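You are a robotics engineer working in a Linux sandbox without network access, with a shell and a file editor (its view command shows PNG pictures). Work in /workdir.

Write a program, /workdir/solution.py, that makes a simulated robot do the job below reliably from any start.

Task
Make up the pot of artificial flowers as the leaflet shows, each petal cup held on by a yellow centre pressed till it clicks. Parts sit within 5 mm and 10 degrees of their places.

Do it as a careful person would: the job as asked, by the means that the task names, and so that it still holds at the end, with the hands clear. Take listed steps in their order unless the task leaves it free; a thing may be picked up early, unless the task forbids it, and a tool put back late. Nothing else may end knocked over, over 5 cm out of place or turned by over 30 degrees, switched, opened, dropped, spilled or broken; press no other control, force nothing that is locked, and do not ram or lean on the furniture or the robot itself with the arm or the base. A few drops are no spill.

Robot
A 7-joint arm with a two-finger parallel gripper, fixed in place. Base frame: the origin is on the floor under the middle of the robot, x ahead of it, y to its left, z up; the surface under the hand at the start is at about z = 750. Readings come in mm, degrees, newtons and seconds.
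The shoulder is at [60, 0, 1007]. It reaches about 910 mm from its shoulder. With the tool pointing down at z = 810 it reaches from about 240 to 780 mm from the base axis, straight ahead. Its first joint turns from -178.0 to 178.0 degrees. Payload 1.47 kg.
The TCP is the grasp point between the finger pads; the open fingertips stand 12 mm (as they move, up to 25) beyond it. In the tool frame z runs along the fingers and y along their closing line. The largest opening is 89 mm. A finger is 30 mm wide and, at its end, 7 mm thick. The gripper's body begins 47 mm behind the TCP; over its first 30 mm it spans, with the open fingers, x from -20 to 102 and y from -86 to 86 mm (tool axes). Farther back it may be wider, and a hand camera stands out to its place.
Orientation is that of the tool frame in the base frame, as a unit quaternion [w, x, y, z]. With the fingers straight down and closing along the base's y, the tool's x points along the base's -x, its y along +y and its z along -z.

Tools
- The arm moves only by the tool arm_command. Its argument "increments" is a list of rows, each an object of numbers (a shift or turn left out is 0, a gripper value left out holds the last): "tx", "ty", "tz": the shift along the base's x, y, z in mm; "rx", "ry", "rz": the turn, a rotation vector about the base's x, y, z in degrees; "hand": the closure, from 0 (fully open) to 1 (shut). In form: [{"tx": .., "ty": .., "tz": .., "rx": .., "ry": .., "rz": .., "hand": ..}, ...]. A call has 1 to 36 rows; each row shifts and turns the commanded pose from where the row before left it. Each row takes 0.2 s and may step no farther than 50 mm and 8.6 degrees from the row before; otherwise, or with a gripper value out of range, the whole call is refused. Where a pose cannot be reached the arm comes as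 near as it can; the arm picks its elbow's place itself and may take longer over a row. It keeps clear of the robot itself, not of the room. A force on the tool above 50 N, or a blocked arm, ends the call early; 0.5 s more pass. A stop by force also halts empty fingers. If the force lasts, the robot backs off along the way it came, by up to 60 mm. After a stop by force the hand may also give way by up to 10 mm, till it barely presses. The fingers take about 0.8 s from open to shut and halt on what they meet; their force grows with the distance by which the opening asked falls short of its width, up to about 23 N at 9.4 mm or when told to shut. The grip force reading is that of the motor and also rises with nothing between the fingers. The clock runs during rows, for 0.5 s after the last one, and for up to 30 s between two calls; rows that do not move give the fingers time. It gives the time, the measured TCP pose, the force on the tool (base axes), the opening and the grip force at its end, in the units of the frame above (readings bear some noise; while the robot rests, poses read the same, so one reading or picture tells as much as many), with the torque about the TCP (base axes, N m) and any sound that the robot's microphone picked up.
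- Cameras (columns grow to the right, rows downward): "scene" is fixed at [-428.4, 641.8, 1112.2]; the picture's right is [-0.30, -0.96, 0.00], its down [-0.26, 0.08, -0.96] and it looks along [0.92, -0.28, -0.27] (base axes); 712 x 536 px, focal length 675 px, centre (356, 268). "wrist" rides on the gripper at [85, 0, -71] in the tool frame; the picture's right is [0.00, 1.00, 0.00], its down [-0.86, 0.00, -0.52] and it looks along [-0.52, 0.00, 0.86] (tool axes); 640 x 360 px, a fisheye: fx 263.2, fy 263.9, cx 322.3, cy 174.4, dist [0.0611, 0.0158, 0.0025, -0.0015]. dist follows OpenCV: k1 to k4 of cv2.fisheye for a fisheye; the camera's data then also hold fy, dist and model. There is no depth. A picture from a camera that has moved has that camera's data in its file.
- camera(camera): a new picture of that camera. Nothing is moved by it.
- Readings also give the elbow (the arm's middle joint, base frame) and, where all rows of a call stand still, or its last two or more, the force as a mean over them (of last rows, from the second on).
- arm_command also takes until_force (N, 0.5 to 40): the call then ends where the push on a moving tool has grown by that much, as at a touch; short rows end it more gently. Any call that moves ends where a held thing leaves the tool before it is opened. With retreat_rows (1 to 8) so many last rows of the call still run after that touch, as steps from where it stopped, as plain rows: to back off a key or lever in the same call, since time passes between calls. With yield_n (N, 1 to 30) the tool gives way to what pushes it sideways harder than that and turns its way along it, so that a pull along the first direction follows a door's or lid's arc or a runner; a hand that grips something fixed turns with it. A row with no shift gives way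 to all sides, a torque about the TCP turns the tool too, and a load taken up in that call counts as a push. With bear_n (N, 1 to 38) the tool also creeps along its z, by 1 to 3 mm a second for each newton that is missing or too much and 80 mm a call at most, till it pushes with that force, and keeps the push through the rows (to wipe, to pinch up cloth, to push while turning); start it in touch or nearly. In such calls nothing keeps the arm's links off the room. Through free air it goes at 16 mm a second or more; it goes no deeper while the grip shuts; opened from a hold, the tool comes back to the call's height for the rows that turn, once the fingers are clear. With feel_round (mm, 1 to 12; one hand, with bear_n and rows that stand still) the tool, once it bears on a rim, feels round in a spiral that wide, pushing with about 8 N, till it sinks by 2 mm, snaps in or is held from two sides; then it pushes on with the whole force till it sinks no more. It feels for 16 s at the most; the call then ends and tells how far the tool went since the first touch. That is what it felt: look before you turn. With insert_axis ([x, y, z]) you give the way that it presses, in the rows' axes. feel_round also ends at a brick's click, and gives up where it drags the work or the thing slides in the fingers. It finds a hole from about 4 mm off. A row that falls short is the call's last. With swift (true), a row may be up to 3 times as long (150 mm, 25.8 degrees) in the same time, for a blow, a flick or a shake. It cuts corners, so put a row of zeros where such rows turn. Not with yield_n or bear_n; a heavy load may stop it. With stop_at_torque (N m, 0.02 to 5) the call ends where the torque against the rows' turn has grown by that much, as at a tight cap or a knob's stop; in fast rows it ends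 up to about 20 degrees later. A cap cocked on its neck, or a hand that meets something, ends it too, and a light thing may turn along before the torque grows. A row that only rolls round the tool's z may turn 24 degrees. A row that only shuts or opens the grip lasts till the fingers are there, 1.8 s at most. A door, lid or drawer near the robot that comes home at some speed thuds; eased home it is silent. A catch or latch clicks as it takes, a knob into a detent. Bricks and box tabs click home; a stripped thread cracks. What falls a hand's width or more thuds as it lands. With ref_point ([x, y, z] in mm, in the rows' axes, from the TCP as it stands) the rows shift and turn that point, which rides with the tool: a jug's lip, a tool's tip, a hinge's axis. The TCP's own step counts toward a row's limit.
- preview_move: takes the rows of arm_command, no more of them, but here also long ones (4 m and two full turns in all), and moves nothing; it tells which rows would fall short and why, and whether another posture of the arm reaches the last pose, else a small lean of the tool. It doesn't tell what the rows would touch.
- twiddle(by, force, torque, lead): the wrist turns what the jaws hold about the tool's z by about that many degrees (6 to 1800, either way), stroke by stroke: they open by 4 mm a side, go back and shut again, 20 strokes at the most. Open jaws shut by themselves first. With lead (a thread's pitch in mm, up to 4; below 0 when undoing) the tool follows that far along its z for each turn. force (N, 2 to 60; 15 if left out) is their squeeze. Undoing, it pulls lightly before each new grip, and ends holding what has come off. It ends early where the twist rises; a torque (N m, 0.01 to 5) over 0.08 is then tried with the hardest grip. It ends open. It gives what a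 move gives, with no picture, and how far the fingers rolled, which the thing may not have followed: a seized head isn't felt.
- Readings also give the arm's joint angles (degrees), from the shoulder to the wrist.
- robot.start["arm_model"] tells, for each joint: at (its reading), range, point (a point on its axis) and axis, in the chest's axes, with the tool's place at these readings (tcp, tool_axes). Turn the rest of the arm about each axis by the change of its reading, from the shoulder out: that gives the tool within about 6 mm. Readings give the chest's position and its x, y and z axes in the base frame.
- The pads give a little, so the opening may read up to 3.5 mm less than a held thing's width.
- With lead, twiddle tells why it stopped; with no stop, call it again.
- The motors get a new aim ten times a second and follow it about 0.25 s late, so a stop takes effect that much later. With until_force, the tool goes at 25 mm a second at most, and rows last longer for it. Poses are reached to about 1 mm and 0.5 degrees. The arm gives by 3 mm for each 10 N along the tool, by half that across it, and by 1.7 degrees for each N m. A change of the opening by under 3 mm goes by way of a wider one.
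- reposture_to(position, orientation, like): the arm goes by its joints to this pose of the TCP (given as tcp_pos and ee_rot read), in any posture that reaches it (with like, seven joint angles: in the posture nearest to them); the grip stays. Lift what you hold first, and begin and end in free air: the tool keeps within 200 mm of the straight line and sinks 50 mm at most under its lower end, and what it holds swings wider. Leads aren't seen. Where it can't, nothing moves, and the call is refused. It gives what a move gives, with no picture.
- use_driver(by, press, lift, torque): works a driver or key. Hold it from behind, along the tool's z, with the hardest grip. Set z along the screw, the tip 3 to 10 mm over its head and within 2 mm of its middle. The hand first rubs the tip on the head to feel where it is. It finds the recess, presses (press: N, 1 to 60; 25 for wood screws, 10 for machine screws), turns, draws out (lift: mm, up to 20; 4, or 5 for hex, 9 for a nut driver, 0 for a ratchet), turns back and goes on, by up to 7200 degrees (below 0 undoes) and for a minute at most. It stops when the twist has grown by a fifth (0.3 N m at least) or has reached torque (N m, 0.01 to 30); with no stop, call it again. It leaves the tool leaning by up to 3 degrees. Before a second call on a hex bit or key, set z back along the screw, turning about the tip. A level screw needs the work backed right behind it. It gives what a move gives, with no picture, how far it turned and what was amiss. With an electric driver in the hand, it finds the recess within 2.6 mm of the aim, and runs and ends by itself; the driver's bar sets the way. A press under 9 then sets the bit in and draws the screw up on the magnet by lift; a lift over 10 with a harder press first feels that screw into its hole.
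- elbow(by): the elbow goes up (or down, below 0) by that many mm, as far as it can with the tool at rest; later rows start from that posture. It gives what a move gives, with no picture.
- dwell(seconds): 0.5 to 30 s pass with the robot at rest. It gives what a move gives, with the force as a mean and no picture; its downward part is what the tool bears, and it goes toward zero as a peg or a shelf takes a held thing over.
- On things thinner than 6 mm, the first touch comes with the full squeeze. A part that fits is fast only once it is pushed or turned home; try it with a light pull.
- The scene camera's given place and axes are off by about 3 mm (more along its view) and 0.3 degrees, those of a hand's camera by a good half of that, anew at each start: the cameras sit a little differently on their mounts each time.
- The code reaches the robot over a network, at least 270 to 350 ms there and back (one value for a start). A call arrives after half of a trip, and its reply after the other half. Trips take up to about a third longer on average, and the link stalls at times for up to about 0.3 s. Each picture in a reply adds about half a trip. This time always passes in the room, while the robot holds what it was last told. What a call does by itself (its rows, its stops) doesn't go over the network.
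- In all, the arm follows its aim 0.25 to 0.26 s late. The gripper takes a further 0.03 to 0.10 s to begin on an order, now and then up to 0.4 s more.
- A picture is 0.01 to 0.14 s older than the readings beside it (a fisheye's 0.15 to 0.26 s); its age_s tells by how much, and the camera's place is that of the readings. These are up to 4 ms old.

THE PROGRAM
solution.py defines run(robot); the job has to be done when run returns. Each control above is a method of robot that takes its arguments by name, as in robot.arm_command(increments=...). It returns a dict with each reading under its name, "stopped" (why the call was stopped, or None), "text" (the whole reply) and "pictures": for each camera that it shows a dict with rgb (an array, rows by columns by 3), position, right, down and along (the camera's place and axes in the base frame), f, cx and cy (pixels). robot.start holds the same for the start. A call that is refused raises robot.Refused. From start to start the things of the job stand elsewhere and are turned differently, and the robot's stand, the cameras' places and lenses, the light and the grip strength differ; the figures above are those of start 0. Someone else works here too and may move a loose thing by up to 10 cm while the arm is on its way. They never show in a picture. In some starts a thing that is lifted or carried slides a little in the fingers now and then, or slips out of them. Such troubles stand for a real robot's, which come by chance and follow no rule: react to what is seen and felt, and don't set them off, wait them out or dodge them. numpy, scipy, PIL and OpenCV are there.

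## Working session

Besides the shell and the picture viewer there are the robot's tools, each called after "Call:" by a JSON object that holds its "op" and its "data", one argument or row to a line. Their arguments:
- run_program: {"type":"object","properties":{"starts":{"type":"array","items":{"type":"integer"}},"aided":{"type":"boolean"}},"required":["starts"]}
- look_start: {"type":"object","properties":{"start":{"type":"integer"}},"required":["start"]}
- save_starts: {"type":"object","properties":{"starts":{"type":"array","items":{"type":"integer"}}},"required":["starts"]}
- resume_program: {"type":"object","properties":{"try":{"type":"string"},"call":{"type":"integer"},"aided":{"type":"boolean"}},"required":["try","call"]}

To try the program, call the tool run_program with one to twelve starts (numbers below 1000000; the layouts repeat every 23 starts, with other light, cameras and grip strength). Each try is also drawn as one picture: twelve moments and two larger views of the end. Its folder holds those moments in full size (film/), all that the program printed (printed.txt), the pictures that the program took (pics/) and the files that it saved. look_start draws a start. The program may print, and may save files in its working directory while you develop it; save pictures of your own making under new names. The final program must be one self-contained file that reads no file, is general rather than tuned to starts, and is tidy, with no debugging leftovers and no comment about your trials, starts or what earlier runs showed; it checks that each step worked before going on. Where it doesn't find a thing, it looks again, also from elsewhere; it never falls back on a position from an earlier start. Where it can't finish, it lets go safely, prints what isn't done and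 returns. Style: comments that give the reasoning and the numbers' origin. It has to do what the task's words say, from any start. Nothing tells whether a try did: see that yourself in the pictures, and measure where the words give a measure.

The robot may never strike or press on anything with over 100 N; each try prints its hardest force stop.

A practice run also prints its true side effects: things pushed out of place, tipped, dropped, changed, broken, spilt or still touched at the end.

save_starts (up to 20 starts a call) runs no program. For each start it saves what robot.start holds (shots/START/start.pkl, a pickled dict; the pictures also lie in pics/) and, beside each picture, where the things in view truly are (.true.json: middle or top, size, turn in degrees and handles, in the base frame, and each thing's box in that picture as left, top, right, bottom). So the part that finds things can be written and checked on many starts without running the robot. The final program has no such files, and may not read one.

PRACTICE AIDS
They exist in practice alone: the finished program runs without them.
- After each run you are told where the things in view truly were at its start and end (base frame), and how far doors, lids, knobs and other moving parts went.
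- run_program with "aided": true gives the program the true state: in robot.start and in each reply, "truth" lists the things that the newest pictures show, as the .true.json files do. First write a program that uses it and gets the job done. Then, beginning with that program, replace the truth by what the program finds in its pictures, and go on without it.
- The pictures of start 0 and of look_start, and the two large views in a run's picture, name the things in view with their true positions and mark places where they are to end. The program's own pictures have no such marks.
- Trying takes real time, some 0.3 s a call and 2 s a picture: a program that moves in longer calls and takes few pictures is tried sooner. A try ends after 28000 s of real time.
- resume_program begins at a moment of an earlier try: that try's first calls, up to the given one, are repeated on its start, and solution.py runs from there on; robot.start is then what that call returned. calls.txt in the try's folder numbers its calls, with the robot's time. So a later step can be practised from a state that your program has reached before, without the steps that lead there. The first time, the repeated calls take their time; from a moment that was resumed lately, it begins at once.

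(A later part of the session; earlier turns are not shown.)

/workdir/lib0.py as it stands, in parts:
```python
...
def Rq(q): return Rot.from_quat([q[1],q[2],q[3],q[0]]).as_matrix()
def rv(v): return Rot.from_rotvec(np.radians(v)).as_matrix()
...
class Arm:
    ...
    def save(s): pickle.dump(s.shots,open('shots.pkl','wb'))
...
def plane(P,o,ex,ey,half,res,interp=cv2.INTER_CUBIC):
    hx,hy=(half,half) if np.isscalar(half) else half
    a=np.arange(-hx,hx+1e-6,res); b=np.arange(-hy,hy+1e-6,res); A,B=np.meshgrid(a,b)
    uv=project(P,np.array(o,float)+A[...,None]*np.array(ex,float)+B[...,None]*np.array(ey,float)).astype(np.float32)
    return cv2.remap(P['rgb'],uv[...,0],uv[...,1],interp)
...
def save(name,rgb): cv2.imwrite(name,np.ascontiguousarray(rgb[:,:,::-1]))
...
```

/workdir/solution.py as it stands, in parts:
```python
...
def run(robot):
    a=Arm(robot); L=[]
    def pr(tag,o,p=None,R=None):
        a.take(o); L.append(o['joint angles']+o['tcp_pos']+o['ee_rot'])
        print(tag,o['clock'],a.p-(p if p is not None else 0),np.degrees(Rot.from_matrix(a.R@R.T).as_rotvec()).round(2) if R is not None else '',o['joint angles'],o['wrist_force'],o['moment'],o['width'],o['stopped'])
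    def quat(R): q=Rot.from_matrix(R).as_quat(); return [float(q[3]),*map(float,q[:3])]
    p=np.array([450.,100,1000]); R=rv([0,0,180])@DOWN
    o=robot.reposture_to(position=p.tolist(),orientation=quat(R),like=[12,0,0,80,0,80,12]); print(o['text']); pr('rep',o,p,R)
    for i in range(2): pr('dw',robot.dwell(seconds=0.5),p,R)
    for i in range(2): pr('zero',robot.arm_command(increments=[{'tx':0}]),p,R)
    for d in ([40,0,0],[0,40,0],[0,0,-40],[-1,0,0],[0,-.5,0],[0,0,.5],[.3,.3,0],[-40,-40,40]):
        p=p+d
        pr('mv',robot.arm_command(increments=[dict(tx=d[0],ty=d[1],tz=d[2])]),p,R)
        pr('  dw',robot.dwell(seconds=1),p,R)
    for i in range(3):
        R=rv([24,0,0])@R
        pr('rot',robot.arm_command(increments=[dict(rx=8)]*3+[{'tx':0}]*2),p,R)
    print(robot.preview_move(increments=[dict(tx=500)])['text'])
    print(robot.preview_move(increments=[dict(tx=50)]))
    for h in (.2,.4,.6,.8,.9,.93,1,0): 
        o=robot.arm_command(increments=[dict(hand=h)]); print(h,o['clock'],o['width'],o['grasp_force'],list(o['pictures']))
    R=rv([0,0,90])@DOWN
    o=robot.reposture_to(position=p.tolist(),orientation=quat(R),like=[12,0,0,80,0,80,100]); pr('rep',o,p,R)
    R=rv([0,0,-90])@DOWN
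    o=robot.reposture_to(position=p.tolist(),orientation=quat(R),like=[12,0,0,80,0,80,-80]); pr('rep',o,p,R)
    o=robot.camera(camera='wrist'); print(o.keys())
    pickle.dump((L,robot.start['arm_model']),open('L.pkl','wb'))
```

Call:
{"op": "run_program", "data": {
  "starts": [7]
}}

```text
start 7: the program crashed; ended at 30 s after 20 calls; force stops 0; side effects: none; picture: runs/005_start7/film.png
truly, at the start (base frame, mm): square pot middle [508.0, 107.0, 791.0], turned -90.0 degrees; stem block middle [336.0, 138.0, 775.0], turned 46.0 degrees; flower stem middle [584.0, 227.0, 825.0], turned -90.0 degrees; petal cup middle [478.0, 1.0, 770.0], turned -2.0 degrees; flower stem middle [584.0, 282.0, 825.0], turned -90.0 degrees; petal cup middle [475.0, -83.0, 770.0], turned 158.0 degrees; flower stem middle [584.0, 337.0, 825.0], turned -90.0 degrees; petal cup middle [396.0, 30.0, 770.0], turned -108.0 degrees; flower stem middle [584.0, 392.0, 825.0], turned -90.0 degrees; petal cup middle [337.0, -120.0, 770.0], turned -47.0 degrees; leaf sprig middle [666.0, -36.0, 768.0], turned 102.0 degrees; leaf sprig middle [520.0, 445.0, 768.0], turned 148.0 degrees; leaf sprig middle [447.0, 307.0, 773.0], turned -8.0 degrees; leaf sprig middle [369.0, 279.0, 776.0], turned -165.0 degrees; bud spike middle [568.0, -53.0, 848.0], turned -90.0 degrees; flower centre middle [593.0, -142.0, 770.0], turned 75.0 degrees
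truly, at the end (base frame, mm): square pot middle [508.0, 107.0, 791.0], turned -90.0 degrees; stem block middle [336.0, 138.0, 775.0], turned 46.0 degrees; flower stem middle [584.0, 227.0, 825.0], turned -90.0 degrees; petal cup middle [478.0, 1.0, 770.0], turned -2.0 degrees; flower stem middle [584.0, 282.0, 825.0], turned -90.0 degrees; petal cup middle [475.0, -83.0, 770.0], turned 158.0 degrees; flower stem middle [584.0, 337.0, 825.0], turned -90.0 degrees; petal cup middle [396.0, 30.0, 770.0], turned -108.0 degrees; flower stem middle [584.0, 392.0, 825.0], turned -90.0 degrees; petal cup middle [337.0, -120.0, 770.0], turned -47.0 degrees; leaf sprig middle [666.0, -36.0, 768.0], turned 102.0 degrees; leaf sprig middle [520.0, 445.0, 768.0], turned 148.0 degrees; leaf sprig middle [447.0, 307.0, 773.0], turned -8.0 degrees; leaf sprig middle [369.0, 279.0, 776.0], turned -165.0 degrees; bud spike middle [568.0, -53.0, 848.0], turned -90.0 degrees; flower centre middle [593.0, -142.0, 770.0], turned 75.0 degrees
, 0.0, 0.4] [0.01, 0.03, -0.03] 88.8 None
  dw 11.3 [ 0.7  1.9 -0.5] [ 0.11 -0.11  0.  ] [12.1, -6.4, 1.1, 118.6, 0.2, 67.6, 13.2] [0.0, -0.6, 0.4] [0.02, 0.0, -0.02] 88.8 None
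mv 12.4 [-0.5 -0.2 -1.5] [-0.   -0.11 -0.11] [14.1, -4.6, 3.8, 116.9, 0.3, 67.6, 17.8] [0.2, 1.1, 0.0] [-0.02, -0.01, 0.01] 88.8 None
  dw 14.3 [-0.7 -0.2 -1.5] [ 0.11 -0.11  0.  ] [14.1, -4.7, 3.8, 116.9, 0.4, 67.6, 17.7] [0.4, 0.2, -0.3] [-0.02, -0.02, 0.03] 88.8 None
mv 15.4 [-0.4  0.1 -0.3] [ 0.11 -0.11  0.  ] [14.1, -2.9, 3.9, 121.5, 0.3, 61.3, 17.8] [0.6, 0.8, 0.9] [-0.01, -0.02, 0.0] 88.8 None
  dw 17.4 [-0.6  0.  -0.5] [ 0.11 -0.11  0.  ] [14.1, -3.0, 3.9, 121.6, 0.3, 61.2, 17.8] [-0.3, 0.4, 0.2] [0.02, -0.01, -0.01] 88.8 None
mv 18.5 [-1.1  0.7 -0.4] [ 0.11 -0.11  0.  ] [14.1, -3.2, 4.0, 121.9, 0.3, 61.1, 18.0] [-0.3, -0.6, 0.1] [0.02, -0.01, 0.02] 88.8 None
  dw 20.4 [-0.7  0.7 -0.4] [ 0.11 -0.11  0.  ] [14.1, -3.1, 4.0, 121.8, 0.3, 61.2, 17.9] [-0.3, -0.7, 0.4] [0.01, -0.01, -0.01] 88.8 None
mv 21.4 [-0.7  1.2 -0.4] [ 0.11 -0.11  0.  ] [14.1, -3.1, 4.0, 121.8, 0.3, 61.2, 17.9] [0.8, 0.0, 0.0] [0.01, -0.04, 0.02] 88.8 None
  dw 23.4 [-0.7  1.2 -0.4] [ 0.11 -0.11  0.  ] [14.1, -3.1, 4.0, 121.8, 0.3, 61.2, 17.9] [0.1, -0.2, 0.8] [-0.01, 0.0, 0.0] 88.8 None
mv 24.5 [-0.7  1.2 -0.9] [ 0.11 -0.11  0.  ] [14.1, -3.1, 4.0, 121.8, 0.3, 61.2, 17.9] [-0.5, 0.5, -0.3] [0.02, -0.01, -0.04] 88.8 None
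  dw 26.3 [-0.7  1.2 -0.9] [ 0.11 -0.11  0.  ] [14.1, -3.1, 4.0, 121.8, 0.3, 61.2, 17.9] [-0.4, 0.4, -0.1] [0.01, 0.02, 0.02] 88.8 None
mv 27.4 [-0.5  0.  -1. ] [ 0.11 -0.11  0.  ] [14.0, -3.1, 3.9, 121.8, 0.3, 61.2, 17.8] [-0.4, 0.4, -0.6] [-0.04, -0.02, -0.01] 88.8 None
  dw 29.4 [-0.6  0.1 -1.1] [ 0.11 -0.11  0.  ] [14.1, -3.1, 3.9, 121.8, 0.3, 61.2, 17.8] [-0.8, -0.2, -0.1] [-0.01, 0.01, 0.01] 88.8 None
Traceback (most recent call last):
  File "solution.py", line 15, in run
    pr('mv',robot.arm_command(increments=[dict(tx=d[0],ty=d[1],tz=d[2])]),p,R)
            ~~~~~~~~~~~~~~~~~^^^^^^^^^^^^^^^^^^^^^^^^^^^^^^^^^^^^^^^^^^^^
Refused: row 1 steps farther than a row can; nothing moved
```

```bash
cd /workdir; head -28 runs/005_start7/printed.txt | cut -c1-220; sed -i 's/\[-40,-40,40\]/[-25,-25,25]/; s/for d in (\[40,0,0\].*\[.3,.3,0\],/for d in (/; s/\[-25,-25,25\])/[-25,-25,25],)/' solution.py; grep "for d" solution.py
```

```text
clock: 3.4
tcp_pos: [450.1, 100.1, 999.8]
ee_rot: [-0.001, 1.0, 0.002, 0.001]
wrist_force: [0.2, -0.1, 1.1]
moment: [0.01, -0.03, 0.04]
width: 88.8
grasp_force: 0.1
joint angles: [12.7, -14.0, 1.5, 126.2, 0.4, 67.7, 13.8]
elbow: [37.7, -5.1, 1303.2]
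chest position: [0.0, 0.1, 1007.0]
chest axes: [[1.0, 0.0, 0.0], [0.0, 1.0, 0.0], [0.0, 0.0, 1.0]]
rep 3.4 [ 0.1  0.1 -0.2] [ 0.11 -0.11  0.23] [12.7, -14.0, 1.5, 126.2, 0.4, 67.7, 13.8] [0.2, -0.1, 1.1] [0.01, -0.03, 0.04] 88.8 None
dw 4.8 [ 0.2 -0.2  0. ] [ 0.11 -0.11  0.  ] [12.6, -14.1, 1.6, 126.2, 0.5, 67.7, 13.9] [-0.3, -0.2, -0.1] [0.03, 0.03, 0.04] 88.8 None
dw 6.2 [ 0.1 -0.2  0. ] [ 0.11 -0.11  0.  ] [12.6, -14.1, 1.6, 126.2, 0.5, 67.7, 13.9] [0.1, 0.6, -0.3] [-0.02, 0.01, 0.0] 88.8 None
zero 7.4 [ 0.1 -0.2  0. ] [ 0.11 -0.11  0.  ] [12.6, -14.1, 1.6, 126.2, 0.5, 67.7, 13.9] [0.9, -0.3, 0.1] [-0.03, -0.01, 0.03] 88.8 None
zero 8.4 [ 0.1 -0.2  0. ] [ 0.11 -0.11  0.  ] [12.6, -14.1, 1.6, 126.2, 0.5, 67.7, 13.9] [0.5, 0.1, -0.6] [0.0, 0.01, 0.02] 88.8 None
mv 9.5 [1.1 2.1 0.6] [ 0.11 -0.11  0.  ] [12.1, -6.3, 1.1, 118.4, 0.2, 67.8, 13.2] [0.0, 0.0, 0.4] [0.01, 0.03, -0.03] 88.8 None
  dw 11.3 [ 0.7  1.9 -0.5] [ 0.11 -0.11  0.  ] [12.1, -6.4, 1.1, 118.6, 0.2, 67.6, 13.2] [0.0, -0.6, 0.4] [0.02, 0.0, -0.02] 88.8 None
mv 12.4 [-0.5 -0.2 -1.5] [-0.   -0.11 -0.11] [14.1, -4.6, 3.8, 116.9, 0.3, 67.6, 17.8] [0.2, 1.1, 0.0] [-0.02, -0.01, 0.01] 88.8 None
  dw 14.3 [-0.7 -0.2 -1.5] [ 0.11 -0.11  0.  ] [14.1, -4.7, 3.8, 116.9, 0.4, 67.6, 17.7] [0.4, 0.2, -0.3] [-0.02, -0.02, 0.03] 88.8 None
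mv 15.4 [-0.4  0.1 -0.3] [ 0.11 -0.11  0.  ] [14.1, -2.9, 3.9, 121.5, 0.3, 61.3, 17.8] [0.6, 0.8, 0.9] [-0.01, -0.02, 0.0] 88.8 None
  dw 17.4 [-0.6  0.  -0.5] [ 0.11 -0.11  0.  ] [14.1, -3.0, 3.9, 121.6, 0.3, 61.2, 17.8] [-0.3, 0.4, 0.2] [0.02, -0.01, -0.01] 88.8 None
mv 18.5 [-1.1  0.7 -0.4] [ 0.11 -0.11  0.  ] [14.1, -3.2, 4.0, 121.9, 0.3, 61.1, 18.0] [-0.3, -0.6, 0.1] [0.02, -0.01, 0.02] 88.8 None
  dw 20.4 [-0.7  0.7 -0.4] [ 0.11 -0.11  0.  ] [14.1, -3.1, 4.0, 121.8, 0.3, 61.2, 17.9] [-0.3, -0.7, 0.4] [0.01, -0.01, -0.01] 88.8 None
mv 21.4 [-0.7  1.2 -0.4] [ 0.11 -0.11  0.  ] [14.1, -3.1, 4.0, 121.8, 0.3, 61.2, 17.9] [0.8, 0.0, 0.0] [0.01, -0.04, 0.02] 88.8 None
  dw 23.4 [-0.7  1.2 -0.4] [ 0.11 -0.11  0.  ] [14.1, -3.1, 4.0, 121.8, 0.3, 61.2, 17.9] [0.1, -0.2, 0.8] [-0.01, 0.0, 0.0] 88.8 None
mv 24.5 [-0.7  1.2 -0.9] [ 0.11 -0.11  0.  ] [14.1, -3.1, 4.0, 121.8, 0.3, 61.2, 17.9] [-0.5, 0.5, -0.3] [0.02, -0.01, -0.04] 88.8 None
  dw 26.3 [-0.7  1.2 -0.9] [ 0.11 -0.11  0.  ] [14.1, -3.1, 4.0, 121.8, 0.3, 61.2, 17.9] [-0.4, 0.4, -0.1] [0.01, 0.02, 0.02] 88.8 None
    for d in ([-25,-25,25],):
```

Call:
{"op": "run_program", "data": {
  "starts": [7]
}}

```text
start 7: the program ran to its end; ended at 38 s after 23 calls; force stops 0; side effects: none; picture: runs/006_start7/film.png
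truly, at the start (base frame, mm): square pot middle [508.0, 107.0, 791.0], turned -90.0 degrees; stem block middle [336.0, 138.0, 775.0], turned 46.0 degrees; flower stem middle [584.0, 227.0, 825.0], turned -90.0 degrees; petal cup middle [478.0, 1.0, 770.0], turned -2.0 degrees; flower stem middle [584.0, 282.0, 825.0], turned -90.0 degrees; petal cup middle [475.0, -83.0, 770.0], turned 158.0 degrees; flower stem middle [584.0, 337.0, 825.0], turned -90.0 degrees; petal cup middle [396.0, 30.0, 770.0], turned -108.0 degrees; flower stem middle [584.0, 392.0, 825.0], turned -90.0 degrees; petal cup middle [337.0, -120.0, 770.0], turned -47.0 degrees; leaf sprig middle [666.0, -36.0, 768.0], turned 102.0 degrees; leaf sprig middle [520.0, 445.0, 768.0], turned 148.0 degrees; leaf sprig middle [447.0, 307.0, 773.0], turned -8.0 degrees; leaf sprig middle [369.0, 279.0, 776.0], turned -165.0 degrees; bud spike middle [568.0, -53.0, 848.0], turned -90.0 degrees; flower centre middle [593.0, -142.0, 770.0], turned 75.0 degrees
truly, at the end (base frame, mm): square pot middle [508.0, 107.0, 791.0], turned -90.0 degrees; stem block middle [336.0, 138.0, 775.0], turned 46.0 degrees; flower stem middle [584.0, 227.0, 825.0], turned -90.0 degrees; petal cup middle [478.0, 1.0, 770.0], turned -2.0 degrees; flower stem middle [584.0, 282.0, 825.0], turned -90.0 degrees; petal cup middle [475.0, -83.0, 770.0], turned 158.0 degrees; flower stem middle [584.0, 337.0, 825.0], turned -90.0 degrees; petal cup middle [396.0, 30.0, 770.0], turned -108.0 degrees; flower stem middle [584.0, 392.0, 825.0], turned -90.0 degrees; petal cup middle [337.0, -120.0, 770.0], turned -47.0 degrees; leaf sprig middle [666.0, -36.0, 768.0], turned 102.0 degrees; leaf sprig middle [520.0, 445.0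, 768.0], turned 148.0 degrees; leaf sprig middle [447.0, 307.0, 773.0], turned -8.0 degrees; leaf sprig middle [369.0, 279.0, 776.0], turned -165.0 degrees; bud spike middle [568.0, -53.0, 848.0], turned -90.0 degrees; flower centre middle [593.0, -142.0, 770.0], turned 75.0 degrees
clock: 3.4
tcp_pos: [449.9, 100.3, 999.8]
ee_rot: [-0.001, 1.0, 0.002, 0.002]
wrist_force: [0.2, -0.1, 1.1]
moment: [0.01, -0.04, 0.04]
width: 88.8
grasp_force: 0.1
joint angles: [12.1, -14.1, 2.0, 126.3, 0.6, 67.7, 13.6]
elbow: [36.7, -5.1, 1303.2]
chest position: [0.0, 0.1, 1007.0]
chest axes: [[1.0, 0.0, 0.0], [0.0, 1.0, 0.0], [0.0, 0.0, 1.0]]
rep 3.4 [-0.1  0.3 -0.2] [ 0.11 -0.23  0.23] [12.1, -14.1, 2.0, 126.3, 0.6, 67.7, 13.6] [0.2, -0.1, 1.1] [0.01, -0.04, 0.04] 88.8 None
dw 4.8 [-0.2 -0.2 -0.1] [ 0.23 -0.23  0.11] [12.1, -14.2, 2.0, 126.4, 0.7, 67.6, 13.7] [0.8, 0.6, -0.1] [0.03, 0.0, 0.02] 88.8 None
dw 6.2 [-0.2 -0.2 -0.2] [ 0.23 -0.23  0.11] [12.1, -14.2, 2.0, 126.4, 0.7, 67.6, 13.7] [0.6, 0.9, 0.0] [-0.06, 0.01, 0.0] 88.8 None
zero 7.4 [-0.2 -0.2 -0.2] [ 0.23 -0.23  0.11] [12.1, -14.2, 2.0, 126.4, 0.7, 67.6, 13.7] [0.2, -0.1, 0.2] [0.02, -0.01, 0.0] 88.8 None
zero 8.4 [-0.2 -0.2 -0.2] [ 0.23 -0.23  0.11] [12.1, -14.2, 2.0, 126.4, 0.7, 67.6, 13.7] [-0.4, 0.7, -0.7] [-0.02, 0.0, 0.02] 88.8 None
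mv 9.5 [ 0.3  1.9 -1. ] [-0.   -0.11  0.11] [11.2, -20.4, 0.6, 127.9, 0.2, 72.5, 11.6] [-0.1, 0.4, 0.7] [-0.01, 0.0, 0.01] 88.8 None
  dw 11.3 [ 0.1  1.8 -0.1] [-0.11  0.    0.11] [11.1, -20.3, 0.7, 127.7, 0.2, 72.7, 11.7] [0.0, -0.6, 0.4] [0.02, 0.0, -0.02] 88.8 None
rot 13.2 [-0.3  0.  -0.1] [-0.1   0.09  0.14] [12.0, -22.0, -12.4, 131.5, 20.5, 71.2, -6.5] [-0.2, -0.5, 0.3] [0.01, 0.02, 0.01] 88.8 None
rot 15.1 [-0.1 -0.4 -0.3] [ 0.16  0.09 -0.21] [13.1, -18.2, -25.4, 133.8, 40.5, 77.3, -24.8] [-0.2, 0.1, 0.7] [0.04, -0.01, -0.02] 88.8 None
rot 17.0 [-0.6 -0.8  0.2] [ 0.02 -0.16  0.03] [13.1, -6.8, -36.7, 134.1, 58.3, 93.7, -42.7] [-0.3, -0.3, 0.4] [0.0, 0.02, -0.01] 88.8 None
would fall short: row 1 (row 1: the arm is stretched; short by 168.0 mm and 0.0 degrees; no clear posture reaches the last pose from here)
{'stopped': None, 'text': 'every row is in reach', 'every row is in reach': '', 'pictures': {}}
0.2 19.1 70.9 0.1 []
0.4 20.5 52.8 0.1 []
0.6 22.0 36.0 0.0 []
0.8 23.3 18.2 0.0 []
0.9 24.6 8.0 0.0 []
0.93 26.2 5.7 0.1 []
1 27.5 0.0 22.1 []
0 29.4 88.9 0.0 []
rep 33.2 [-0.2 -0.1  0.5] [-0.16  0.    0.08] [-10.7, -21.9, 19.1, 127.7, 7.2, 73.2, 94.9] [0.3, -0.5, 0.1] [0.02, 0.02, 0.02] 88.9 None
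rep 37.6 [-0.3  0.4  0. ] [ 0.  0. -0.] [22.4, -20.8, -9.2, 127.9, -3.4, 72.7, -75.1] [0.2, 0.1, 0.1] [0.01, 0.02, 0.01] 88.9 None
dict_keys(['stopped', 'text', 'taken', 'pictures'])
```

```bash
cd /workdir; cat > /tmp/fk.py <<'E'
from lib0 import *
L,M=pickle.load(open('runs/006_start7/L.pkl','rb'))
def fk(M,q):
    R=np.eye(3);t=np.zeros(3)
    for qi,a,p,ax in zip(q,M['at'],M['point'],M['axis']):
        ax=np.array(ax)/np.linalg.norm(ax); r=rv(ax*(qi-a)); t=t+R@(p-r@p); R=R@r
    return R@M['tcp']+t+[0,0,1007],R@np.array(M['tool_axes']).T
for l in L:
    p,R=fk(M,l[:7]); print((p-l[7:10]).round(1),np.degrees(Rot.from_matrix(R@Rq(l[10:]).T).as_rotvec()).round(2))
for i in range(4):
    d=pickle.load(open(f'shots/{i}/start.pkl','rb')); M=d['arm_model']; print(fk(M,np.zeros(7)), d['chest position'])
    R=np.eye(3);t=np.zeros(3)
    for qi,a,p,ax in zip(np.zeros(7),M['at'],M['point'],M['axis']):
        ax=np.array(ax)/np.linalg.norm(ax)
        if i==0: print('  ',(R@p+t).round(1),(R@ax).round(3))
        r=rv(ax*(qi-a)); t=t+R@(p-r@p); R=R@r
print({tuple(pickle.load(open(f'shots/{i}/start.pkl','rb'))['chest position']) for i in range(23)})
E
PYTHONPATH=. python3 /tmp/fk.py
```

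```text
Traceback (most recent call last):
  File "/tmp/fk.py", line 1, in <module>
    from lib0 import *
  File "/workdir/lib0.py", line 1, in <module>
    import numpy as np, cv2, pickle
ModuleNotFoundError: No module named 'cv2'
```

```bash
cd /workdir; echo $PYTHONPATH; cp /tmp/fk.py t_fk.py; python3 t_fk.py; which gcc g++ cc; python3 -c "import matplotlib" ; python3 -c "import numba"; python3 -c "import sklearn"; python3 -c "import torch"
```

```text
[ 0.  -0.8 -0.2] [-0.02  0.15 -0.03]
[-0.1  0.  -0.2] [-0.03  0.08 -0.05]
[-0.1  0.  -0.1] [-0.03  0.08 -0.05]
[-0.1  0.  -0.1] [-0.03  0.08 -0.05]
[-0.1  0.  -0.1] [-0.03  0.08 -0.05]
[-0.2 -0.1  0.1] [-0.01  0.11 -0.02]
[ 0.1 -0.  -0.3] [ 0.05  0.09 -0.13]
[-0.1  0.  -0.1] [ 0.08  0.05 -0.01]
[-0.4  0.6 -0.6] [-0.1   0.07  0.06]
[-0.1  0.2 -0.2] [ 0.02  0.08 -0.02]
[ 0.1  0.1 -0.1] [ 0.05 -0.04  0.03]
[ 0.1  0.  -0.6] [ 0.01  0.02 -0.11]
(array([-4.09387420e+01,  1.18393592e-01,  1.88936783e+03]), array([[-1.00000008e+00, -7.44167452e-06,  9.78282900e-05],
       [ 7.44520085e-06, -1.00000008e+00,  3.60854461e-05],
       [ 9.78280292e-05,  3.60461770e-05,  1.00000000e+00]])) [-0.0, -0.1, 1006.9]
   [60.  0.  0.] [0. 0. 1.]
   [60.  0.  0.] [-0.  1.  0.]
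   [ 6.00e+01 -1.00e-01  2.93e+02] [-0. -0.  1.]
   [ 1.125e+02 -1.000e-01  2.930e+02] [ 0.  1. -0.]
   [ 35.    0.  635.6] [0. 0. 1.]
   [ 35.    0.  635.6] [ 0.  1. -0.]
   [-4.090e+01  1.000e-01  7.326e+02] [0. 0. 1.]
(array([-4.08734183e+01, -2.30361309e-02,  1.88938158e+03]), array([[-1.00000002e+00, -6.50844520e-05, -7.14074316e-05],
       [ 6.50856310e-05, -1.00000002e+00, -1.65235184e-05],
       [-7.14063574e-05, -1.65081662e-05,  1.00000000e+00]])) [-0.0, 0.0, 1007.0]
(array([-4.10380327e+01, -5.14673463e-02,  1.88923948e+03]), array([[-1.00000000e+00,  1.93876296e-04, -6.34873233e-05],
       [-1.93868949e-04, -9.99999995e-01, -1.15739147e-04],
       [-6.35097620e-05, -1.15706838e-04,  9.99999996e-01]])) [-0.1, 0.0, 1006.9]
(array([-4.09180423e+01, -2.74031440e-02,  1.88922607e+03]), array([[-1.00000020e+00,  1.18885040e-04,  6.26165879e-05],
       [-1.18929722e-04, -1.00000012e+00, -7.43803932e-05],
       [ 6.26577491e-05, -7.45878403e-05,  1.00000008e+00]])) [-0.2, -0.2, 1006.9]
{(0.0, 0.0, 1006.9), (-0.1, 0.3, 1007.0), (-0.0, -0.1, 1007.0), (0.0, 0.1, 1007.0), (-0.1, 0.0, 1006.9), (-0.1, -0.2, 1006.9), (-0.0, -0.1, 1006.9), (-0.0, 0.2, 1007.1), (-0.1, 0.0, 1006.8), (0.1, 0.1, 1007.2), (0.0, 0.2, 1007.3), (0.1, 0.0, 1007.0), (0.1, -0.3, 1007.0), (-0.2, -0.0, 1006.9), (-0.0, 0.0, 1007.0), (0.1, -0.2, 1007.0), (-0.2, -0.0, 1007.1), (-0.2, -0.2, 1006.9)}which: no gcc in (/usr/local/sbin:/usr/local/bin:/usr/sbin:/usr/bin:/sbin:/bin)
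which: no g++ in (/usr/local/sbin:/usr/local/bin:/usr/sbin:/usr/bin:/sbin:/bin)
which: no cc in (/usr/local/sbin:/usr/local/bin:/usr/sbin:/usr/bin:/sbin:/bin)
Traceback (most recent call last):
  File "<string>", line 1, in <module>
    import matplotlib
ModuleNotFoundError: No module named 'matplotlib'
Traceback (most recent call last):
  File "<string>", line 1, in <module>
    import numba
ModuleNotFoundError: No module named 'numba'
Traceback (most recent call last):
  File "<string>", line 1, in <module>
    import sklearn
ModuleNotFoundError: No module named 'sklearn'
Traceback (most recent call last):
  File "<string>", line 1, in <module>
    import torch
ModuleNotFoundError: No module named 'torch'
```

```bash
cd /workdir; cat > t1.py <<'E'
from lib0 import *
S=pickle.load(open('runs/004_start7/shots.pkl','rb'))
ims=[]
ex=rv([0,0,46])@[1,0,0]; ey=rv([0,0,46])@[0,-1,0]
for k in (6,7,8,9,10,11,12):
    im=plane(S[k],[336,138,792],ex,ey,36,.15); g=im[:,:,1].astype(np.float32)
    ims.append(np.clip(im*3.,0,255).astype(np.uint8))
    bg=cv2.medianBlur(im[:,:,1].copy(),151).astype(np.float32)
    m=(cv2.GaussianBlur(g,(0,0),2)<bg*.68).astype(np.uint8)
    n,l,st,c=cv2.connectedComponentsWithStats(m)
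    out=[]
    for i in range(1,n):
        if 1000<st[i,4]<4000:
            yx=np.argwhere(l==i); e=np.sqrt(np.linalg.eigvalsh(np.cov(yx.T)))*4*.15
            out.append((*(c[i]*.15-36).round(1),*e.round(1)))
    print(k,' '.join('(%.1f %.1f|%.1f %.1f)'%o for o in out))
ims.append(cv2.resize(np.clip(plane(S[13],[508,107,818],[1,0,0],[0,-1,0],60,.25)*2.,0,255).astype(np.uint8),ims[0].shape[:2]))
save('v/a.png',np.vstack([np.hstack([ims[3],ims[4]]),np.hstack([ims[6],ims[7]])]))
E
python3 t1.py
```

```text
6 (-20.8 -20.0|8.0 9.3) (19.3 -20.2|7.8 9.2) (-0.8 -19.9|7.8 8.2) (-20.6 0.0|8.0 8.4) (-0.7 0.0|7.9 8.1) (19.1 -0.1|7.9 8.2) (-0.6 19.9|8.0 8.5) (19.2 20.1|7.9 9.2) (-20.8 20.0|8.0 9.5)
7 (19.6 -20.1|7.7 9.4) (-20.3 -19.8|7.7 9.1) (-0.4 -19.8|7.9 8.3) (-20.4 0.2|8.0 8.3) (-0.4 0.1|7.8 7.9) (19.3 -0.0|7.6 8.2) (-20.7 20.2|7.9 9.5) (-0.5 19.5|7.0 7.9) (19.3 19.6|7.3 8.3)
8 (19.9 -20.0|7.6 9.3) (-20.0 -19.7|8.0 8.8) (-0.1 -19.7|7.9 8.3) (-20.0 0.3|7.9 8.1) (-0.1 0.3|7.8 7.9) (20.2 0.4|8.1 9.1) (-20.1 20.1|7.7 8.5) (-0.1 20.1|7.7 7.8)
9 (25.4 -26.6|6.0 10.6) (-20.2 -20.5|7.9 9.2) (19.8 -20.7|7.9 9.3) (-0.2 -20.5|7.9 8.2) (19.7 -0.6|8.0 8.3) (-20.1 -0.5|8.0 8.3) (-0.1 -0.5|7.7 8.0) (-20.1 19.3|8.0 9.0) (-0.1 19.2|7.8 8.1) (20.0 19.6|8.1 9.4)
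10 (25.7 -26.1|6.5 11.5) (-19.8 -20.6|7.9 9.3) (20.0 -20.6|7.9 9.0) (0.1 -20.5|7.8 8.3) (-19.8 -0.6|7.9 8.1) (0.1 -0.5|7.7 7.9) (20.0 -0.5|7.7 8.3) (-19.7 18.9|7.2 8.5) (0.1 19.4|7.8 8.4) (20.2 19.6|8.0 9.2) (26.1 25.0|6.1 10.1)
11 (25.5 -26.7|6.0 10.9) (20.5 -21.0|7.9 9.8) (-19.6 -20.8|7.8 9.1) (0.4 -20.8|8.2 8.5) (-19.4 -0.8|7.8 8.1) (0.4 -0.8|7.9 8.3) (20.3 -0.9|7.9 8.3) (-19.5 19.3|7.9 8.7) (0.4 19.2|7.9 8.6) (20.4 19.5|7.9 9.1) (25.6 25.6|5.6 10.5)
12 (-31.9 -25.1|5.9 8.0) (-19.3 -20.7|7.9 9.3) (20.4 -20.8|7.4 9.1) (0.4 -20.5|7.8 8.2) (-19.4 -0.6|8.1 8.2) (0.5 -0.5|7.7 7.8) (20.4 -0.7|7.4 8.0) (-19.7 19.5|7.8 9.0) (0.5 19.3|7.7 8.0) (20.5 19.2|7.2 8.3) (26.2 25.6|5.5 9.5)
```

View /workdir/v/a.png

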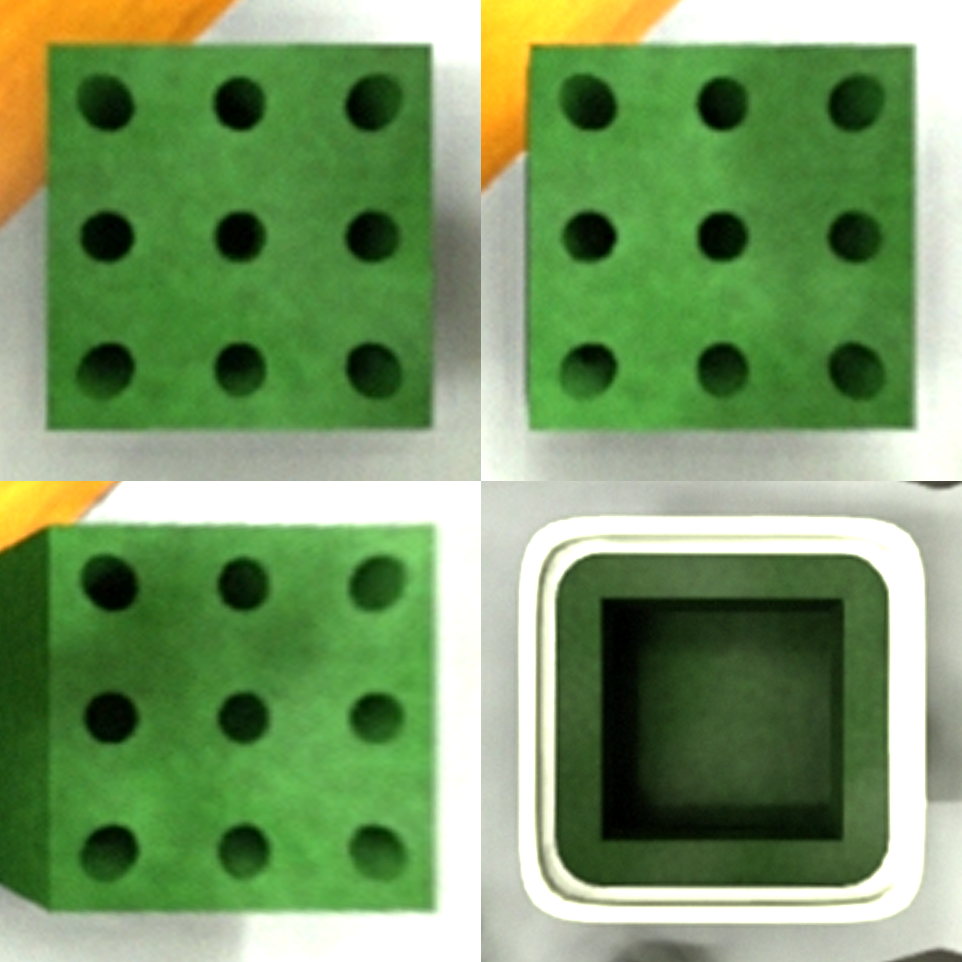

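```bash
cd /workdir; cat > lib1.py <<'E'
from lib0 import *
def quat(R): q=Rot.from_matrix(R).as_quat(); return [float(q[3]),*map(float,q[:3])]
def unit(v): v=np.array(v,float); return v/np.linalg.norm(v)
def logR(R): return np.degrees(Rot.from_matrix(R).as_rotvec())
def frame(z,x):
    z=unit(z); x=np.array(x,float); x=unit(x-z*(x@z)); return np.c_[x,np.cross(z,x),z]
def hd(a): return np.array([np.cos(np.radians(a)),np.sin(np.radians(a)),0])
UP=np.array([0,0,1.])
def tip(w): return 12+np.sqrt(55**2-(35.465-(88.9-w)/2)**2)-42.04
def hand(w): return float(np.clip(1-w/88.9,0,1))
KEYS=('tx','ty','tz','rx','ry','rz')
class A:
    def __init__(s,robot):
        s.r=robot; s.shots=[]; s.take(robot.start); s.sync()
    def sync(s): s.cp=s.p.copy(); s.cR=s.R.copy()
    def take(s,o):
        s.o=o; s.p=np.array(o['tcp_pos'],float); s.R=Rq(o['ee_rot']); s.F=np.array(o['wrist_force']); s.w=o['width']; s.q=o['joint angles']
        ex=[l for l in o['text'].split('\n') if not l.startswith(('clock','tcp_pos','ee_rot','wrist_force','moment','width','grasp_force','joint','elbow','chest'))]
        if ex: print('   >>',ex)
        return o
    def log(s,t=''): print(t,'t=%.0f'%s.o['clock'],s.p,'err',(s.p-s.cp).round(1),'F',s.F,'M',s.o['moment'],'w',s.w,s.o['grasp_force'])
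    def go(s,p,R=None,step=30,turn=8,w=None,still=0,**k):
        R=s.cR if R is None else R; p=np.array(p,float)
        d=p-s.cp; r=logR(R@s.cR.T)
        n=int(max(1,np.ceil(np.linalg.norm(d)/step),np.ceil(np.linalg.norm(r)/turn)))
        row=dict(zip(KEYS,map(float,np.r_[d,r]/n)))
        if w is not None: row['hand']=hand(w)
        rows=[row]*n+[{'tx':0}]*still
        while rows:
            o=s.take(s.r.arm_command(increments=rows[:36],**k)); rows=rows[36:]
            if o['stopped']: s.sync(); return o
        s.cp,s.cR=p,R
        if 'bear_n' in k or 'yield_n' in k: s.sync()
        return o
    def fine(s,p,R=None,tol=.35,**k):
        R=s.cR if R is None else R; p=np.array(p,float)
        s.go(p,R,still=2,**k)
        for i in range(4):
            e=p-s.p
            if np.linalg.norm(e)<tol: break
            s.go(s.cp+e*(.7 if i else .0)+ (0 if i else np.array([0,0,0.01])),still=2)
    def grip(s,w):
        s.take(s.r.arm_command(increments=[{'hand':hand(w)}])); s.log('grip')
    def rep(s,p,R):
        az=np.degrees(np.arctan2(p[1],p[0]-60)); yaw=np.degrees(np.arctan2(R[1,0],R[0,0]))
        j7=(az-yaw+180)%360-180
        s.take(s.r.reposture_to(position=list(map(float,p)),orientation=quat(R),like=[az,0,0,100,0,70,j7])); s.cp=np.array(p,float); s.cR=R
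    def shot(s,cam='wrist'):
        o=s.r.camera(camera=cam); P=dict(o['pictures'][cam]); P['tcp']=s.p.copy(); P['R']=s.R.copy(); P['w']=s.w; P['truth']=o.get('truth'); s.shots.append(P); s.save(); return P
    def tr(s,name,near=None):
        T=[t for t in s.shots[-1]['truth'] if t['name']==name]
        if near is not None: T=sorted(T,key=lambda t:np.linalg.norm(np.array(t['centre'])-near))[:1]
        print('   truth',name,[(t['centre'],t['yaw'],t['tilt']) for t in T]); return T
    def save(s): pickle.dump(s.shots,open('shots.pkl','wb'))
E
cat > solution.py <<'E'
from lib1 import *
def run(robot):
    a=A(robot)
    R=frame(-UP,hd(46))
    a.rep([336,138,1000],R)
    a.go([336,138,860],w=75); a.fine([336,138,792-12+tip(58)]); a.log('at block'); a.shot()
    a.grip(0); a.go([336,138,900]); a.shot(); a.log('up')
    R=frame(-UP,hd(0))
    a.go([508,107,900],R); a.fine([508,107,870]); a.shot(); a.log()
    a.go([508,107,810],step=2,until_force=5); a.log('down'); a.shot(); a.tr('stem block'); a.tr('square pot')
    a.grip(66); a.go(a.cp+[0,0,60]); a.shot(); a.tr('stem block')
    a.go([508,107,960],w=30)
    # stem
    a.go([584,227,960],frame(-UP,hd(180-40))); a.fine([584,227,858+25]); a.shot(); a.log('at stem')
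    a.grip(0); a.go([584,227,940],step=8); a.shot(); a.log('stem up'); a.go([584,227,1020]); a.shot(); a.shot('scene'); a.tr('flower stem',a.p)
E
```

```text
(no output)
```

Call:
{"op": "run_program", "data": {
  "starts": [7],
  "aided": true
}}

```text
start 7: the program crashed; ended at 0 s after 0 calls; force stops 0; side effects: none; picture: runs/007_start7/film.png
truly, at the start (base frame, mm): square pot middle [508.0, 107.0, 791.0], turned -90.0 degrees; stem block middle [336.0, 138.0, 775.0], turned 46.0 degrees; flower stem middle [584.0, 227.0, 825.0], turned -90.0 degrees; petal cup middle [478.0, 1.0, 770.0], turned -2.0 degrees; flower stem middle [584.0, 282.0, 825.0], turned -90.0 degrees; petal cup middle [475.0, -83.0, 770.0], turned 158.0 degrees; flower stem middle [584.0, 337.0, 825.0], turned -90.0 degrees; petal cup middle [396.0, 30.0, 770.0], turned -108.0 degrees; flower stem middle [584.0, 392.0, 825.0], turned -90.0 degrees; petal cup middle [337.0, -120.0, 770.0], turned -47.0 degrees; leaf sprig middle [666.0, -36.0, 768.0], turned 102.0 degrees; leaf sprig middle [520.0, 445.0, 768.0], turned 148.0 degrees; leaf sprig middle [447.0, 307.0, 773.0], turned -8.0 degrees; leaf sprig middle [369.0, 279.0, 776.0], turned -165.0 degrees; bud spike middle [568.0, -53.0, 848.0], turned -90.0 degrees; flower centre middle [593.0, -142.0, 770.0], turned 75.0 degrees
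truly, at the end (base frame, mm): square pot middle [508.0, 107.0, 791.0], turned -90.0 degrees; stem block middle [336.0, 138.0, 775.0], turned 46.0 degrees; flower stem middle [584.0, 227.0, 825.0], turned -90.0 degrees; petal cup middle [478.0, 1.0, 770.0], turned -2.0 degrees; flower stem middle [584.0, 282.0, 825.0], turned -90.0 degrees; petal cup middle [475.0, -83.0, 770.0], turned 158.0 degrees; flower stem middle [584.0, 337.0, 825.0], turned -90.0 degrees; petal cup middle [396.0, 30.0, 770.0], turned -108.0 degrees; flower stem middle [584.0, 392.0, 825.0], turned -90.0 degrees; petal cup middle [337.0, -120.0, 770.0], turned -47.0 degrees; leaf sprig middle [666.0, -36.0, 768.0], turned 102.0 degrees; leaf sprig middle [520.0, 445.0, 768.0], turned 148.0 degrees; leaf sprig middle [447.0, 307.0, 773.0], turned -8.0 degrees; leaf sprig middle [369.0, 279.0, 776.0], turned -165.0 degrees; bud spike middle [568.0, -53.0, 848.0], turned -90.0 degrees; flower centre middle [593.0, -142.0, 770.0], turned 75.0 degrees
Traceback (most recent call last):
  File "solution.py", line 1, in <module>
    from lib1 import *
ModuleNotFoundError: No module named 'lib1'
```

```bash
cd /workdir; sed -i "1i import sys; sys.path.insert(0,'/workdir')" solution.py
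```

```text
(no output)
```

Call:
{"op": "run_program", "data": {
  "starts": [7],
  "aided": true
}}

```text
start 7: the program ran to its end; ended at 58 s after 37 calls; force stops 0; side effects: posy stem0 is still touched; picture: runs/008_start7/film.png
truly, at the start (base frame, mm): square pot middle [508.0, 107.0, 791.0], turned -90.0 degrees; stem block middle [336.0, 138.0, 775.0], turned 46.0 degrees; flower stem middle [584.0, 227.0, 825.0], turned -90.0 degrees; petal cup middle [478.0, 1.0, 770.0], turned -2.0 degrees; flower stem middle [584.0, 282.0, 825.0], turned -90.0 degrees; petal cup middle [475.0, -83.0, 770.0], turned 158.0 degrees; flower stem middle [584.0, 337.0, 825.0], turned -90.0 degrees; petal cup middle [396.0, 30.0, 770.0], turned -108.0 degrees; flower stem middle [584.0, 392.0, 825.0], turned -90.0 degrees; petal cup middle [337.0, -120.0, 770.0], turned -47.0 degrees; leaf sprig middle [666.0, -36.0, 768.0], turned 102.0 degrees; leaf sprig middle [520.0, 445.0, 768.0], turned 148.0 degrees; leaf sprig middle [447.0, 307.0, 773.0], turned -8.0 degrees; leaf sprig middle [369.0, 279.0, 776.0], turned -165.0 degrees; bud spike middle [568.0, -53.0, 848.0], turned -90.0 degrees; flower centre middle [593.0, -142.0, 770.0], turned 75.0 degrees
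truly, at the end (base frame, mm): square pot middle [508.0, 107.0, 791.0], turned -90.0 degrees; stem block middle [508.0, 107.0, 819.0], turned 0.0 degrees; flower stem middle [582.0, 227.0, 960.0], turned -90.0 degrees; petal cup middle [478.0, 1.0, 770.0], turned -2.0 degrees; flower stem middle [584.0, 282.0, 825.0], turned -90.0 degrees; petal cup middle [475.0, -83.0, 770.0], turned 158.0 degrees; flower stem middle [584.0, 337.0, 825.0], turned -90.0 degrees; petal cup middle [396.0, 30.0, 770.0], turned -108.0 degrees; flower stem middle [584.0, 392.0, 825.0], turned -90.0 degrees; petal cup middle [337.0, -120.0, 770.0], turned -47.0 degrees; leaf sprig middle [666.0, -36.0, 768.0], turned 102.0 degrees; leaf sprig middle [520.0, 445.0, 768.0], turned 148.0 degrees; leaf sprig middle [447.0, 307.0, 773.0], turned -8.0 degrees; leaf sprig middle [369.0, 279.0, 776.0], turned -165.0 degrees; bud spike middle [568.0, -53.0, 848.0], turned -90.0 degrees; flower centre middle [593.0, -142.0, 770.0], turned 75.0 degrees
   >> ['mean force: [0.66, 0.1, -0.32]']
   >> ['mean force: [0.03, 0.08, 0.14]']
   >> ['mean force: [0.16, 0.14, -0.29]']
   >> ['mean force: [-0.12, 0.24, -0.45]']
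   >> ['mean force: [-0.01, -0.03, 0.25]']
at block t=14 [335.9 138.5 800.8] err [ 0.1  0.9 -0.8] F [-0.2 -0.5  0.3] M [0.01, 0.02, 0.01] w 75.0 0.0
   >> ['mean force: [0.05, 0.1, 0.33]']
grip t=16 [335.6 138.3 800.9] err [-0.2  0.7 -0.7] F [-0.4  0.1  0.7] M [0.04, -0.01, -0.02] w 58.0 28.2
up t=18 [335.5 140.3 901.1] err [-0.5  2.3  1.1] F [ 0.4 -0.1 -0.4] M [0.02, -0.01, -0.01] w 58.0 27.8
   >> ['mean force: [0.44, -0.04, -0.63]']
   >> ['mean force: [0.15, -0.08, -0.12]']
   >> ['mean force: [0.14, 0.18, -0.13]']
   >> ['mean force: [-0.32, -0.09, -0.32]']
   >> ['mean force: [0.23, 0.3, -0.19]']
 t=28 [507.4 107.3 869.6] err [ 0.6  0.5 -0.8] F [ 0.   0.4 -0.1] M [0.0, 0.0, 0.0] w 58.0 28.4
   >> ["stopped in row 14: the force on the tool changed by as much as was asked; the commanded pose now lies on the row's line, as far along as the tool got"]
down t=32 [507.8 106.9 849.6] err [0. 0. 0.] F [0.5 0.6 1.4] M [-0.04, -0.07, -0.01] w 58.0 27.9
   truth stem block [([508.0, 107.0, 819.0], 0.0, 1)]
   truth square pot [([508.0, 107.0, 791.0], -90.0, 0)]
   >> ['mean force: [0.05, 0.15, 0.21]']
grip t=34 [506.9 106.4 849.7] err [-0.9 -0.5  0.1] F [-0.7  0.3  0.2] M [0.01, -0.01, 0.04] w 65.5 0.1
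   truth stem block [([508.0, 107.0, 819.0], 0.0, 0)]
   >> ['mean force: [0.43, -0.07, -0.47]']
   >> ['mean force: [0.07, -0.36, -0.27]']
   >> ['mean force: [0.22, -0.04, 0.05]']
   >> ['mean force: [-0.17, 0.19, 0.21]']
   >> ['mean force: [0.29, 0.12, 0.14]']
at stem t=50 [584.4 227.  884.1] err [-0.3  0.7 -0.1] F [-0.5  1.4 -0.2] M [-0.01, 0.0, 0.01] w 29.6 0.1
   >> ['mean force: [-0.16, 0.12, 0.29]']
grip t=52 [584.4 227.  884. ] err [-0.3  0.7 -0.2] F [-0.6 -0.6  0. ] M [0.03, 0.0, 0.0] w 14.0 28.2
stem up t=54 [582.8 227.9 941. ] err [-1.2  0.9  1. ] F [-0.2 -0.7  0.1] M [0.02, 0.01, -0.02] w 14.0 28.0
   truth flower stem [([582.0, 227.0, 961.0], -90.0, 0)]
```

```bash
cd /workdir; sed -i "s/'elbow','chest'))\]/'elbow','chest','mean force'))]/" lib1.py; tail -3 runs/008_start7/calls.txt; cat > solution.py <<'E'
import sys; sys.path.insert(0,'/workdir')
from lib1 import *
def run(robot):
    a=A(robot)
    T=np.array([508,107,836.])
    o=hd(180); s=o*np.sin(np.radians(15))+UP*np.cos(np.radians(15)); H=T+20*o
    R=frame(-s,hd(140))
    a.go(H+s*(122+40),R); a.fine(H+s*(122+4)); a.shot(); a.shot('scene'); a.tr('flower stem',a.p)
    for k in range(0,19):
        d=2*k
        a.go(H+s*(122-d),still=3); print(d,'depth %.1f'%(122-(a.p-H)@s),(a.R.T@a.o['mean force']).round(1),a.o['moment'],a.w)
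        if np.linalg.norm(a.F)>18: break
    a.shot(); a.tr('flower stem',a.p); a.tr('stem block'); a.tr('square pot')
    a.go(a.p+s*3,still=3);print('pull depth %.1f'%(122-(a.p-H)@s),(a.R.T@a.o['mean force']).round(1))
    a.go(a.p-s*0,still=3)
    a.grip(30); a.go(a.p+s*50); a.shot(); a.tr('flower stem',a.p)
E
```

```text
35 56.2 s arm_command
36 56.7 s camera
37 57.2 s camera
```

Call:
{"op": "resume_program", "data": {
  "try": "runs/008_start7",
  "call": 37,
  "aided": true
}}

```text
start 7: the program ran to its end; ended at 109 s after 33 calls; force stops 0; side effects: none; picture: runs/009_start7/film.png
truly, at the start (base frame, mm): square pot middle [508.0, 107.0, 791.0], turned -90.0 degrees; stem block middle [336.0, 138.0, 775.0], turned 46.0 degrees; flower stem middle [584.0, 227.0, 825.0], turned -90.0 degrees; petal cup middle [478.0, 1.0, 770.0], turned -2.0 degrees; flower stem middle [584.0, 282.0, 825.0], turned -90.0 degrees; petal cup middle [475.0, -83.0, 770.0], turned 158.0 degrees; flower stem middle [584.0, 337.0, 825.0], turned -90.0 degrees; petal cup middle [396.0, 30.0, 770.0], turned -108.0 degrees; flower stem middle [584.0, 392.0, 825.0], turned -90.0 degrees; petal cup middle [337.0, -120.0, 770.0], turned -47.0 degrees; leaf sprig middle [666.0, -36.0, 768.0], turned 102.0 degrees; leaf sprig middle [520.0, 445.0, 768.0], turned 148.0 degrees; leaf sprig middle [447.0, 307.0, 773.0], turned -8.0 degrees; leaf sprig middle [369.0, 279.0, 776.0], turned -165.0 degrees; bud spike middle [568.0, -53.0, 848.0], turned -90.0 degrees; flower centre middle [593.0, -142.0, 770.0], turned 75.0 degrees
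truly, at the end (base frame, mm): square pot middle [509.0, 107.0, 791.0], turned -90.0 degrees; stem block middle [509.0, 108.0, 819.0], turned 0.0 degrees; flower stem middle [478.0, 109.0, 870.0], turned -97.0 degrees; petal cup middle [478.0, 1.0, 770.0], turned -2.0 degrees; flower stem middle [584.0, 282.0, 825.0], turned -90.0 degrees; petal cup middle [475.0, -83.0, 770.0], turned 158.0 degrees; flower stem middle [584.0, 337.0, 825.0], turned -90.0 degrees; petal cup middle [396.0, 30.0, 770.0], turned -108.0 degrees; flower stem middle [584.0, 392.0, 825.0], turned -90.0 degrees; petal cup middle [337.0, -120.0, 770.0], turned -47.0 degrees; leaf sprig middle [666.0, -36.0, 768.0], turned 102.0 degrees; leaf sprig middle [520.0, 445.0, 768.0], turned 148.0 degrees; leaf sprig middle [447.0, 307.0, 773.0], turned -8.0 degrees; leaf sprig middle [369.0, 279.0, 776.0], turned -165.0 degrees; bud spike middle [568.0, -53.0, 848.0], turned -90.0 degrees; flower centre middle [593.0, -142.0, 770.0], turned 75.0 degrees
   >> ['taken']
   truth flower stem [([469.0, 108.0, 900.0], -91.0, 15)]
0 depth -0.4 [-0.2  0.2  0.3] [0.0, 0.03, 0.02] 14.2
2 depth 1.5 [-0.   0.1  0.1] [-0.02, 0.0, 0.0] 14.2
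4 depth 3.8 [-0.8 -0.1  0.2] [-0.04, -0.08, -0.02] 14.2
6 depth 5.3 [-0.1 -0.   0. ] [-0.05, 0.01, -0.01] 14.2
8 depth 7.2 [-0.2  0.1  0.1] [0.0, -0.06, -0.05] 14.2
10 depth 9.3 [-0.7  0.3 -0. ] [0.0, -0.07, 0.01] 14.2
12 depth 10.6 [-0.2 -0.3  0.1] [0.0, -0.01, 0.01] 14.2
14 depth 12.6 [-0.2  0.3 -0.1] [-0.04, -0.05, 0.01] 14.2
16 depth 14.9 [-0.6  0.3 -0.2] [-0.01, -0.07, 0.0] 14.2
18 depth 17.3 [-0.2 -0.2 -0. ] [0.01, 0.0, 0.02] 14.2
20 depth 19.4 [-0.3  0.6  0.1] [0.06, -0.15, 0.04] 14.2
22 depth 21.6 [-0.1  0.1 -0.2] [0.03, -0.01, 0.01] 14.2
24 depth 23.7 [-0.1 -0.1  0. ] [0.0, -0.01, -0.02] 14.2
26 depth 26.0 [0.1 0.1 0.1] [-0.02, 0.01, 0.02] 14.2
28 depth 27.1 [ 0.3 -0.  -0.3] [0.0, -0.06, -0.04] 14.2
30 depth 27.5 [ 0.   0.4 -3.1] [0.03, -0.03, -0.01] 14.2
32 depth 27.8 [ 0.6 -0.6 -7.4] [-0.01, 0.05, 0.0] 14.2
34 depth 27.7 [  0.8  -1.4 -11. ] [-0.04, 0.01, -0.01] 14.2
36 depth 28.0 [  1.5  -0.6 -13.6] [-0.05, 0.21, -0.04] 14.2
   truth flower stem [([482.0, 108.0, 871.0], -92.0, 15)]
   truth stem block [([509.0, 108.0, 819.0], 0.0, 0)]
   truth square pot [([509.0, 107.0, 791.0], -90.0, 0)]
pull depth 24.1 [ 0.3 -0.4 -0.1]
grip t=107 [466.2 109.8 932.3] err [-0.1  1.   0.8] F [ 0.4 -0.1 -0.8] M [-0.04, -0.02, 0.02] w 29.4 0.2
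   truth flower stem [([478.0, 109.0, 870.0], -97.0, 19)]
```

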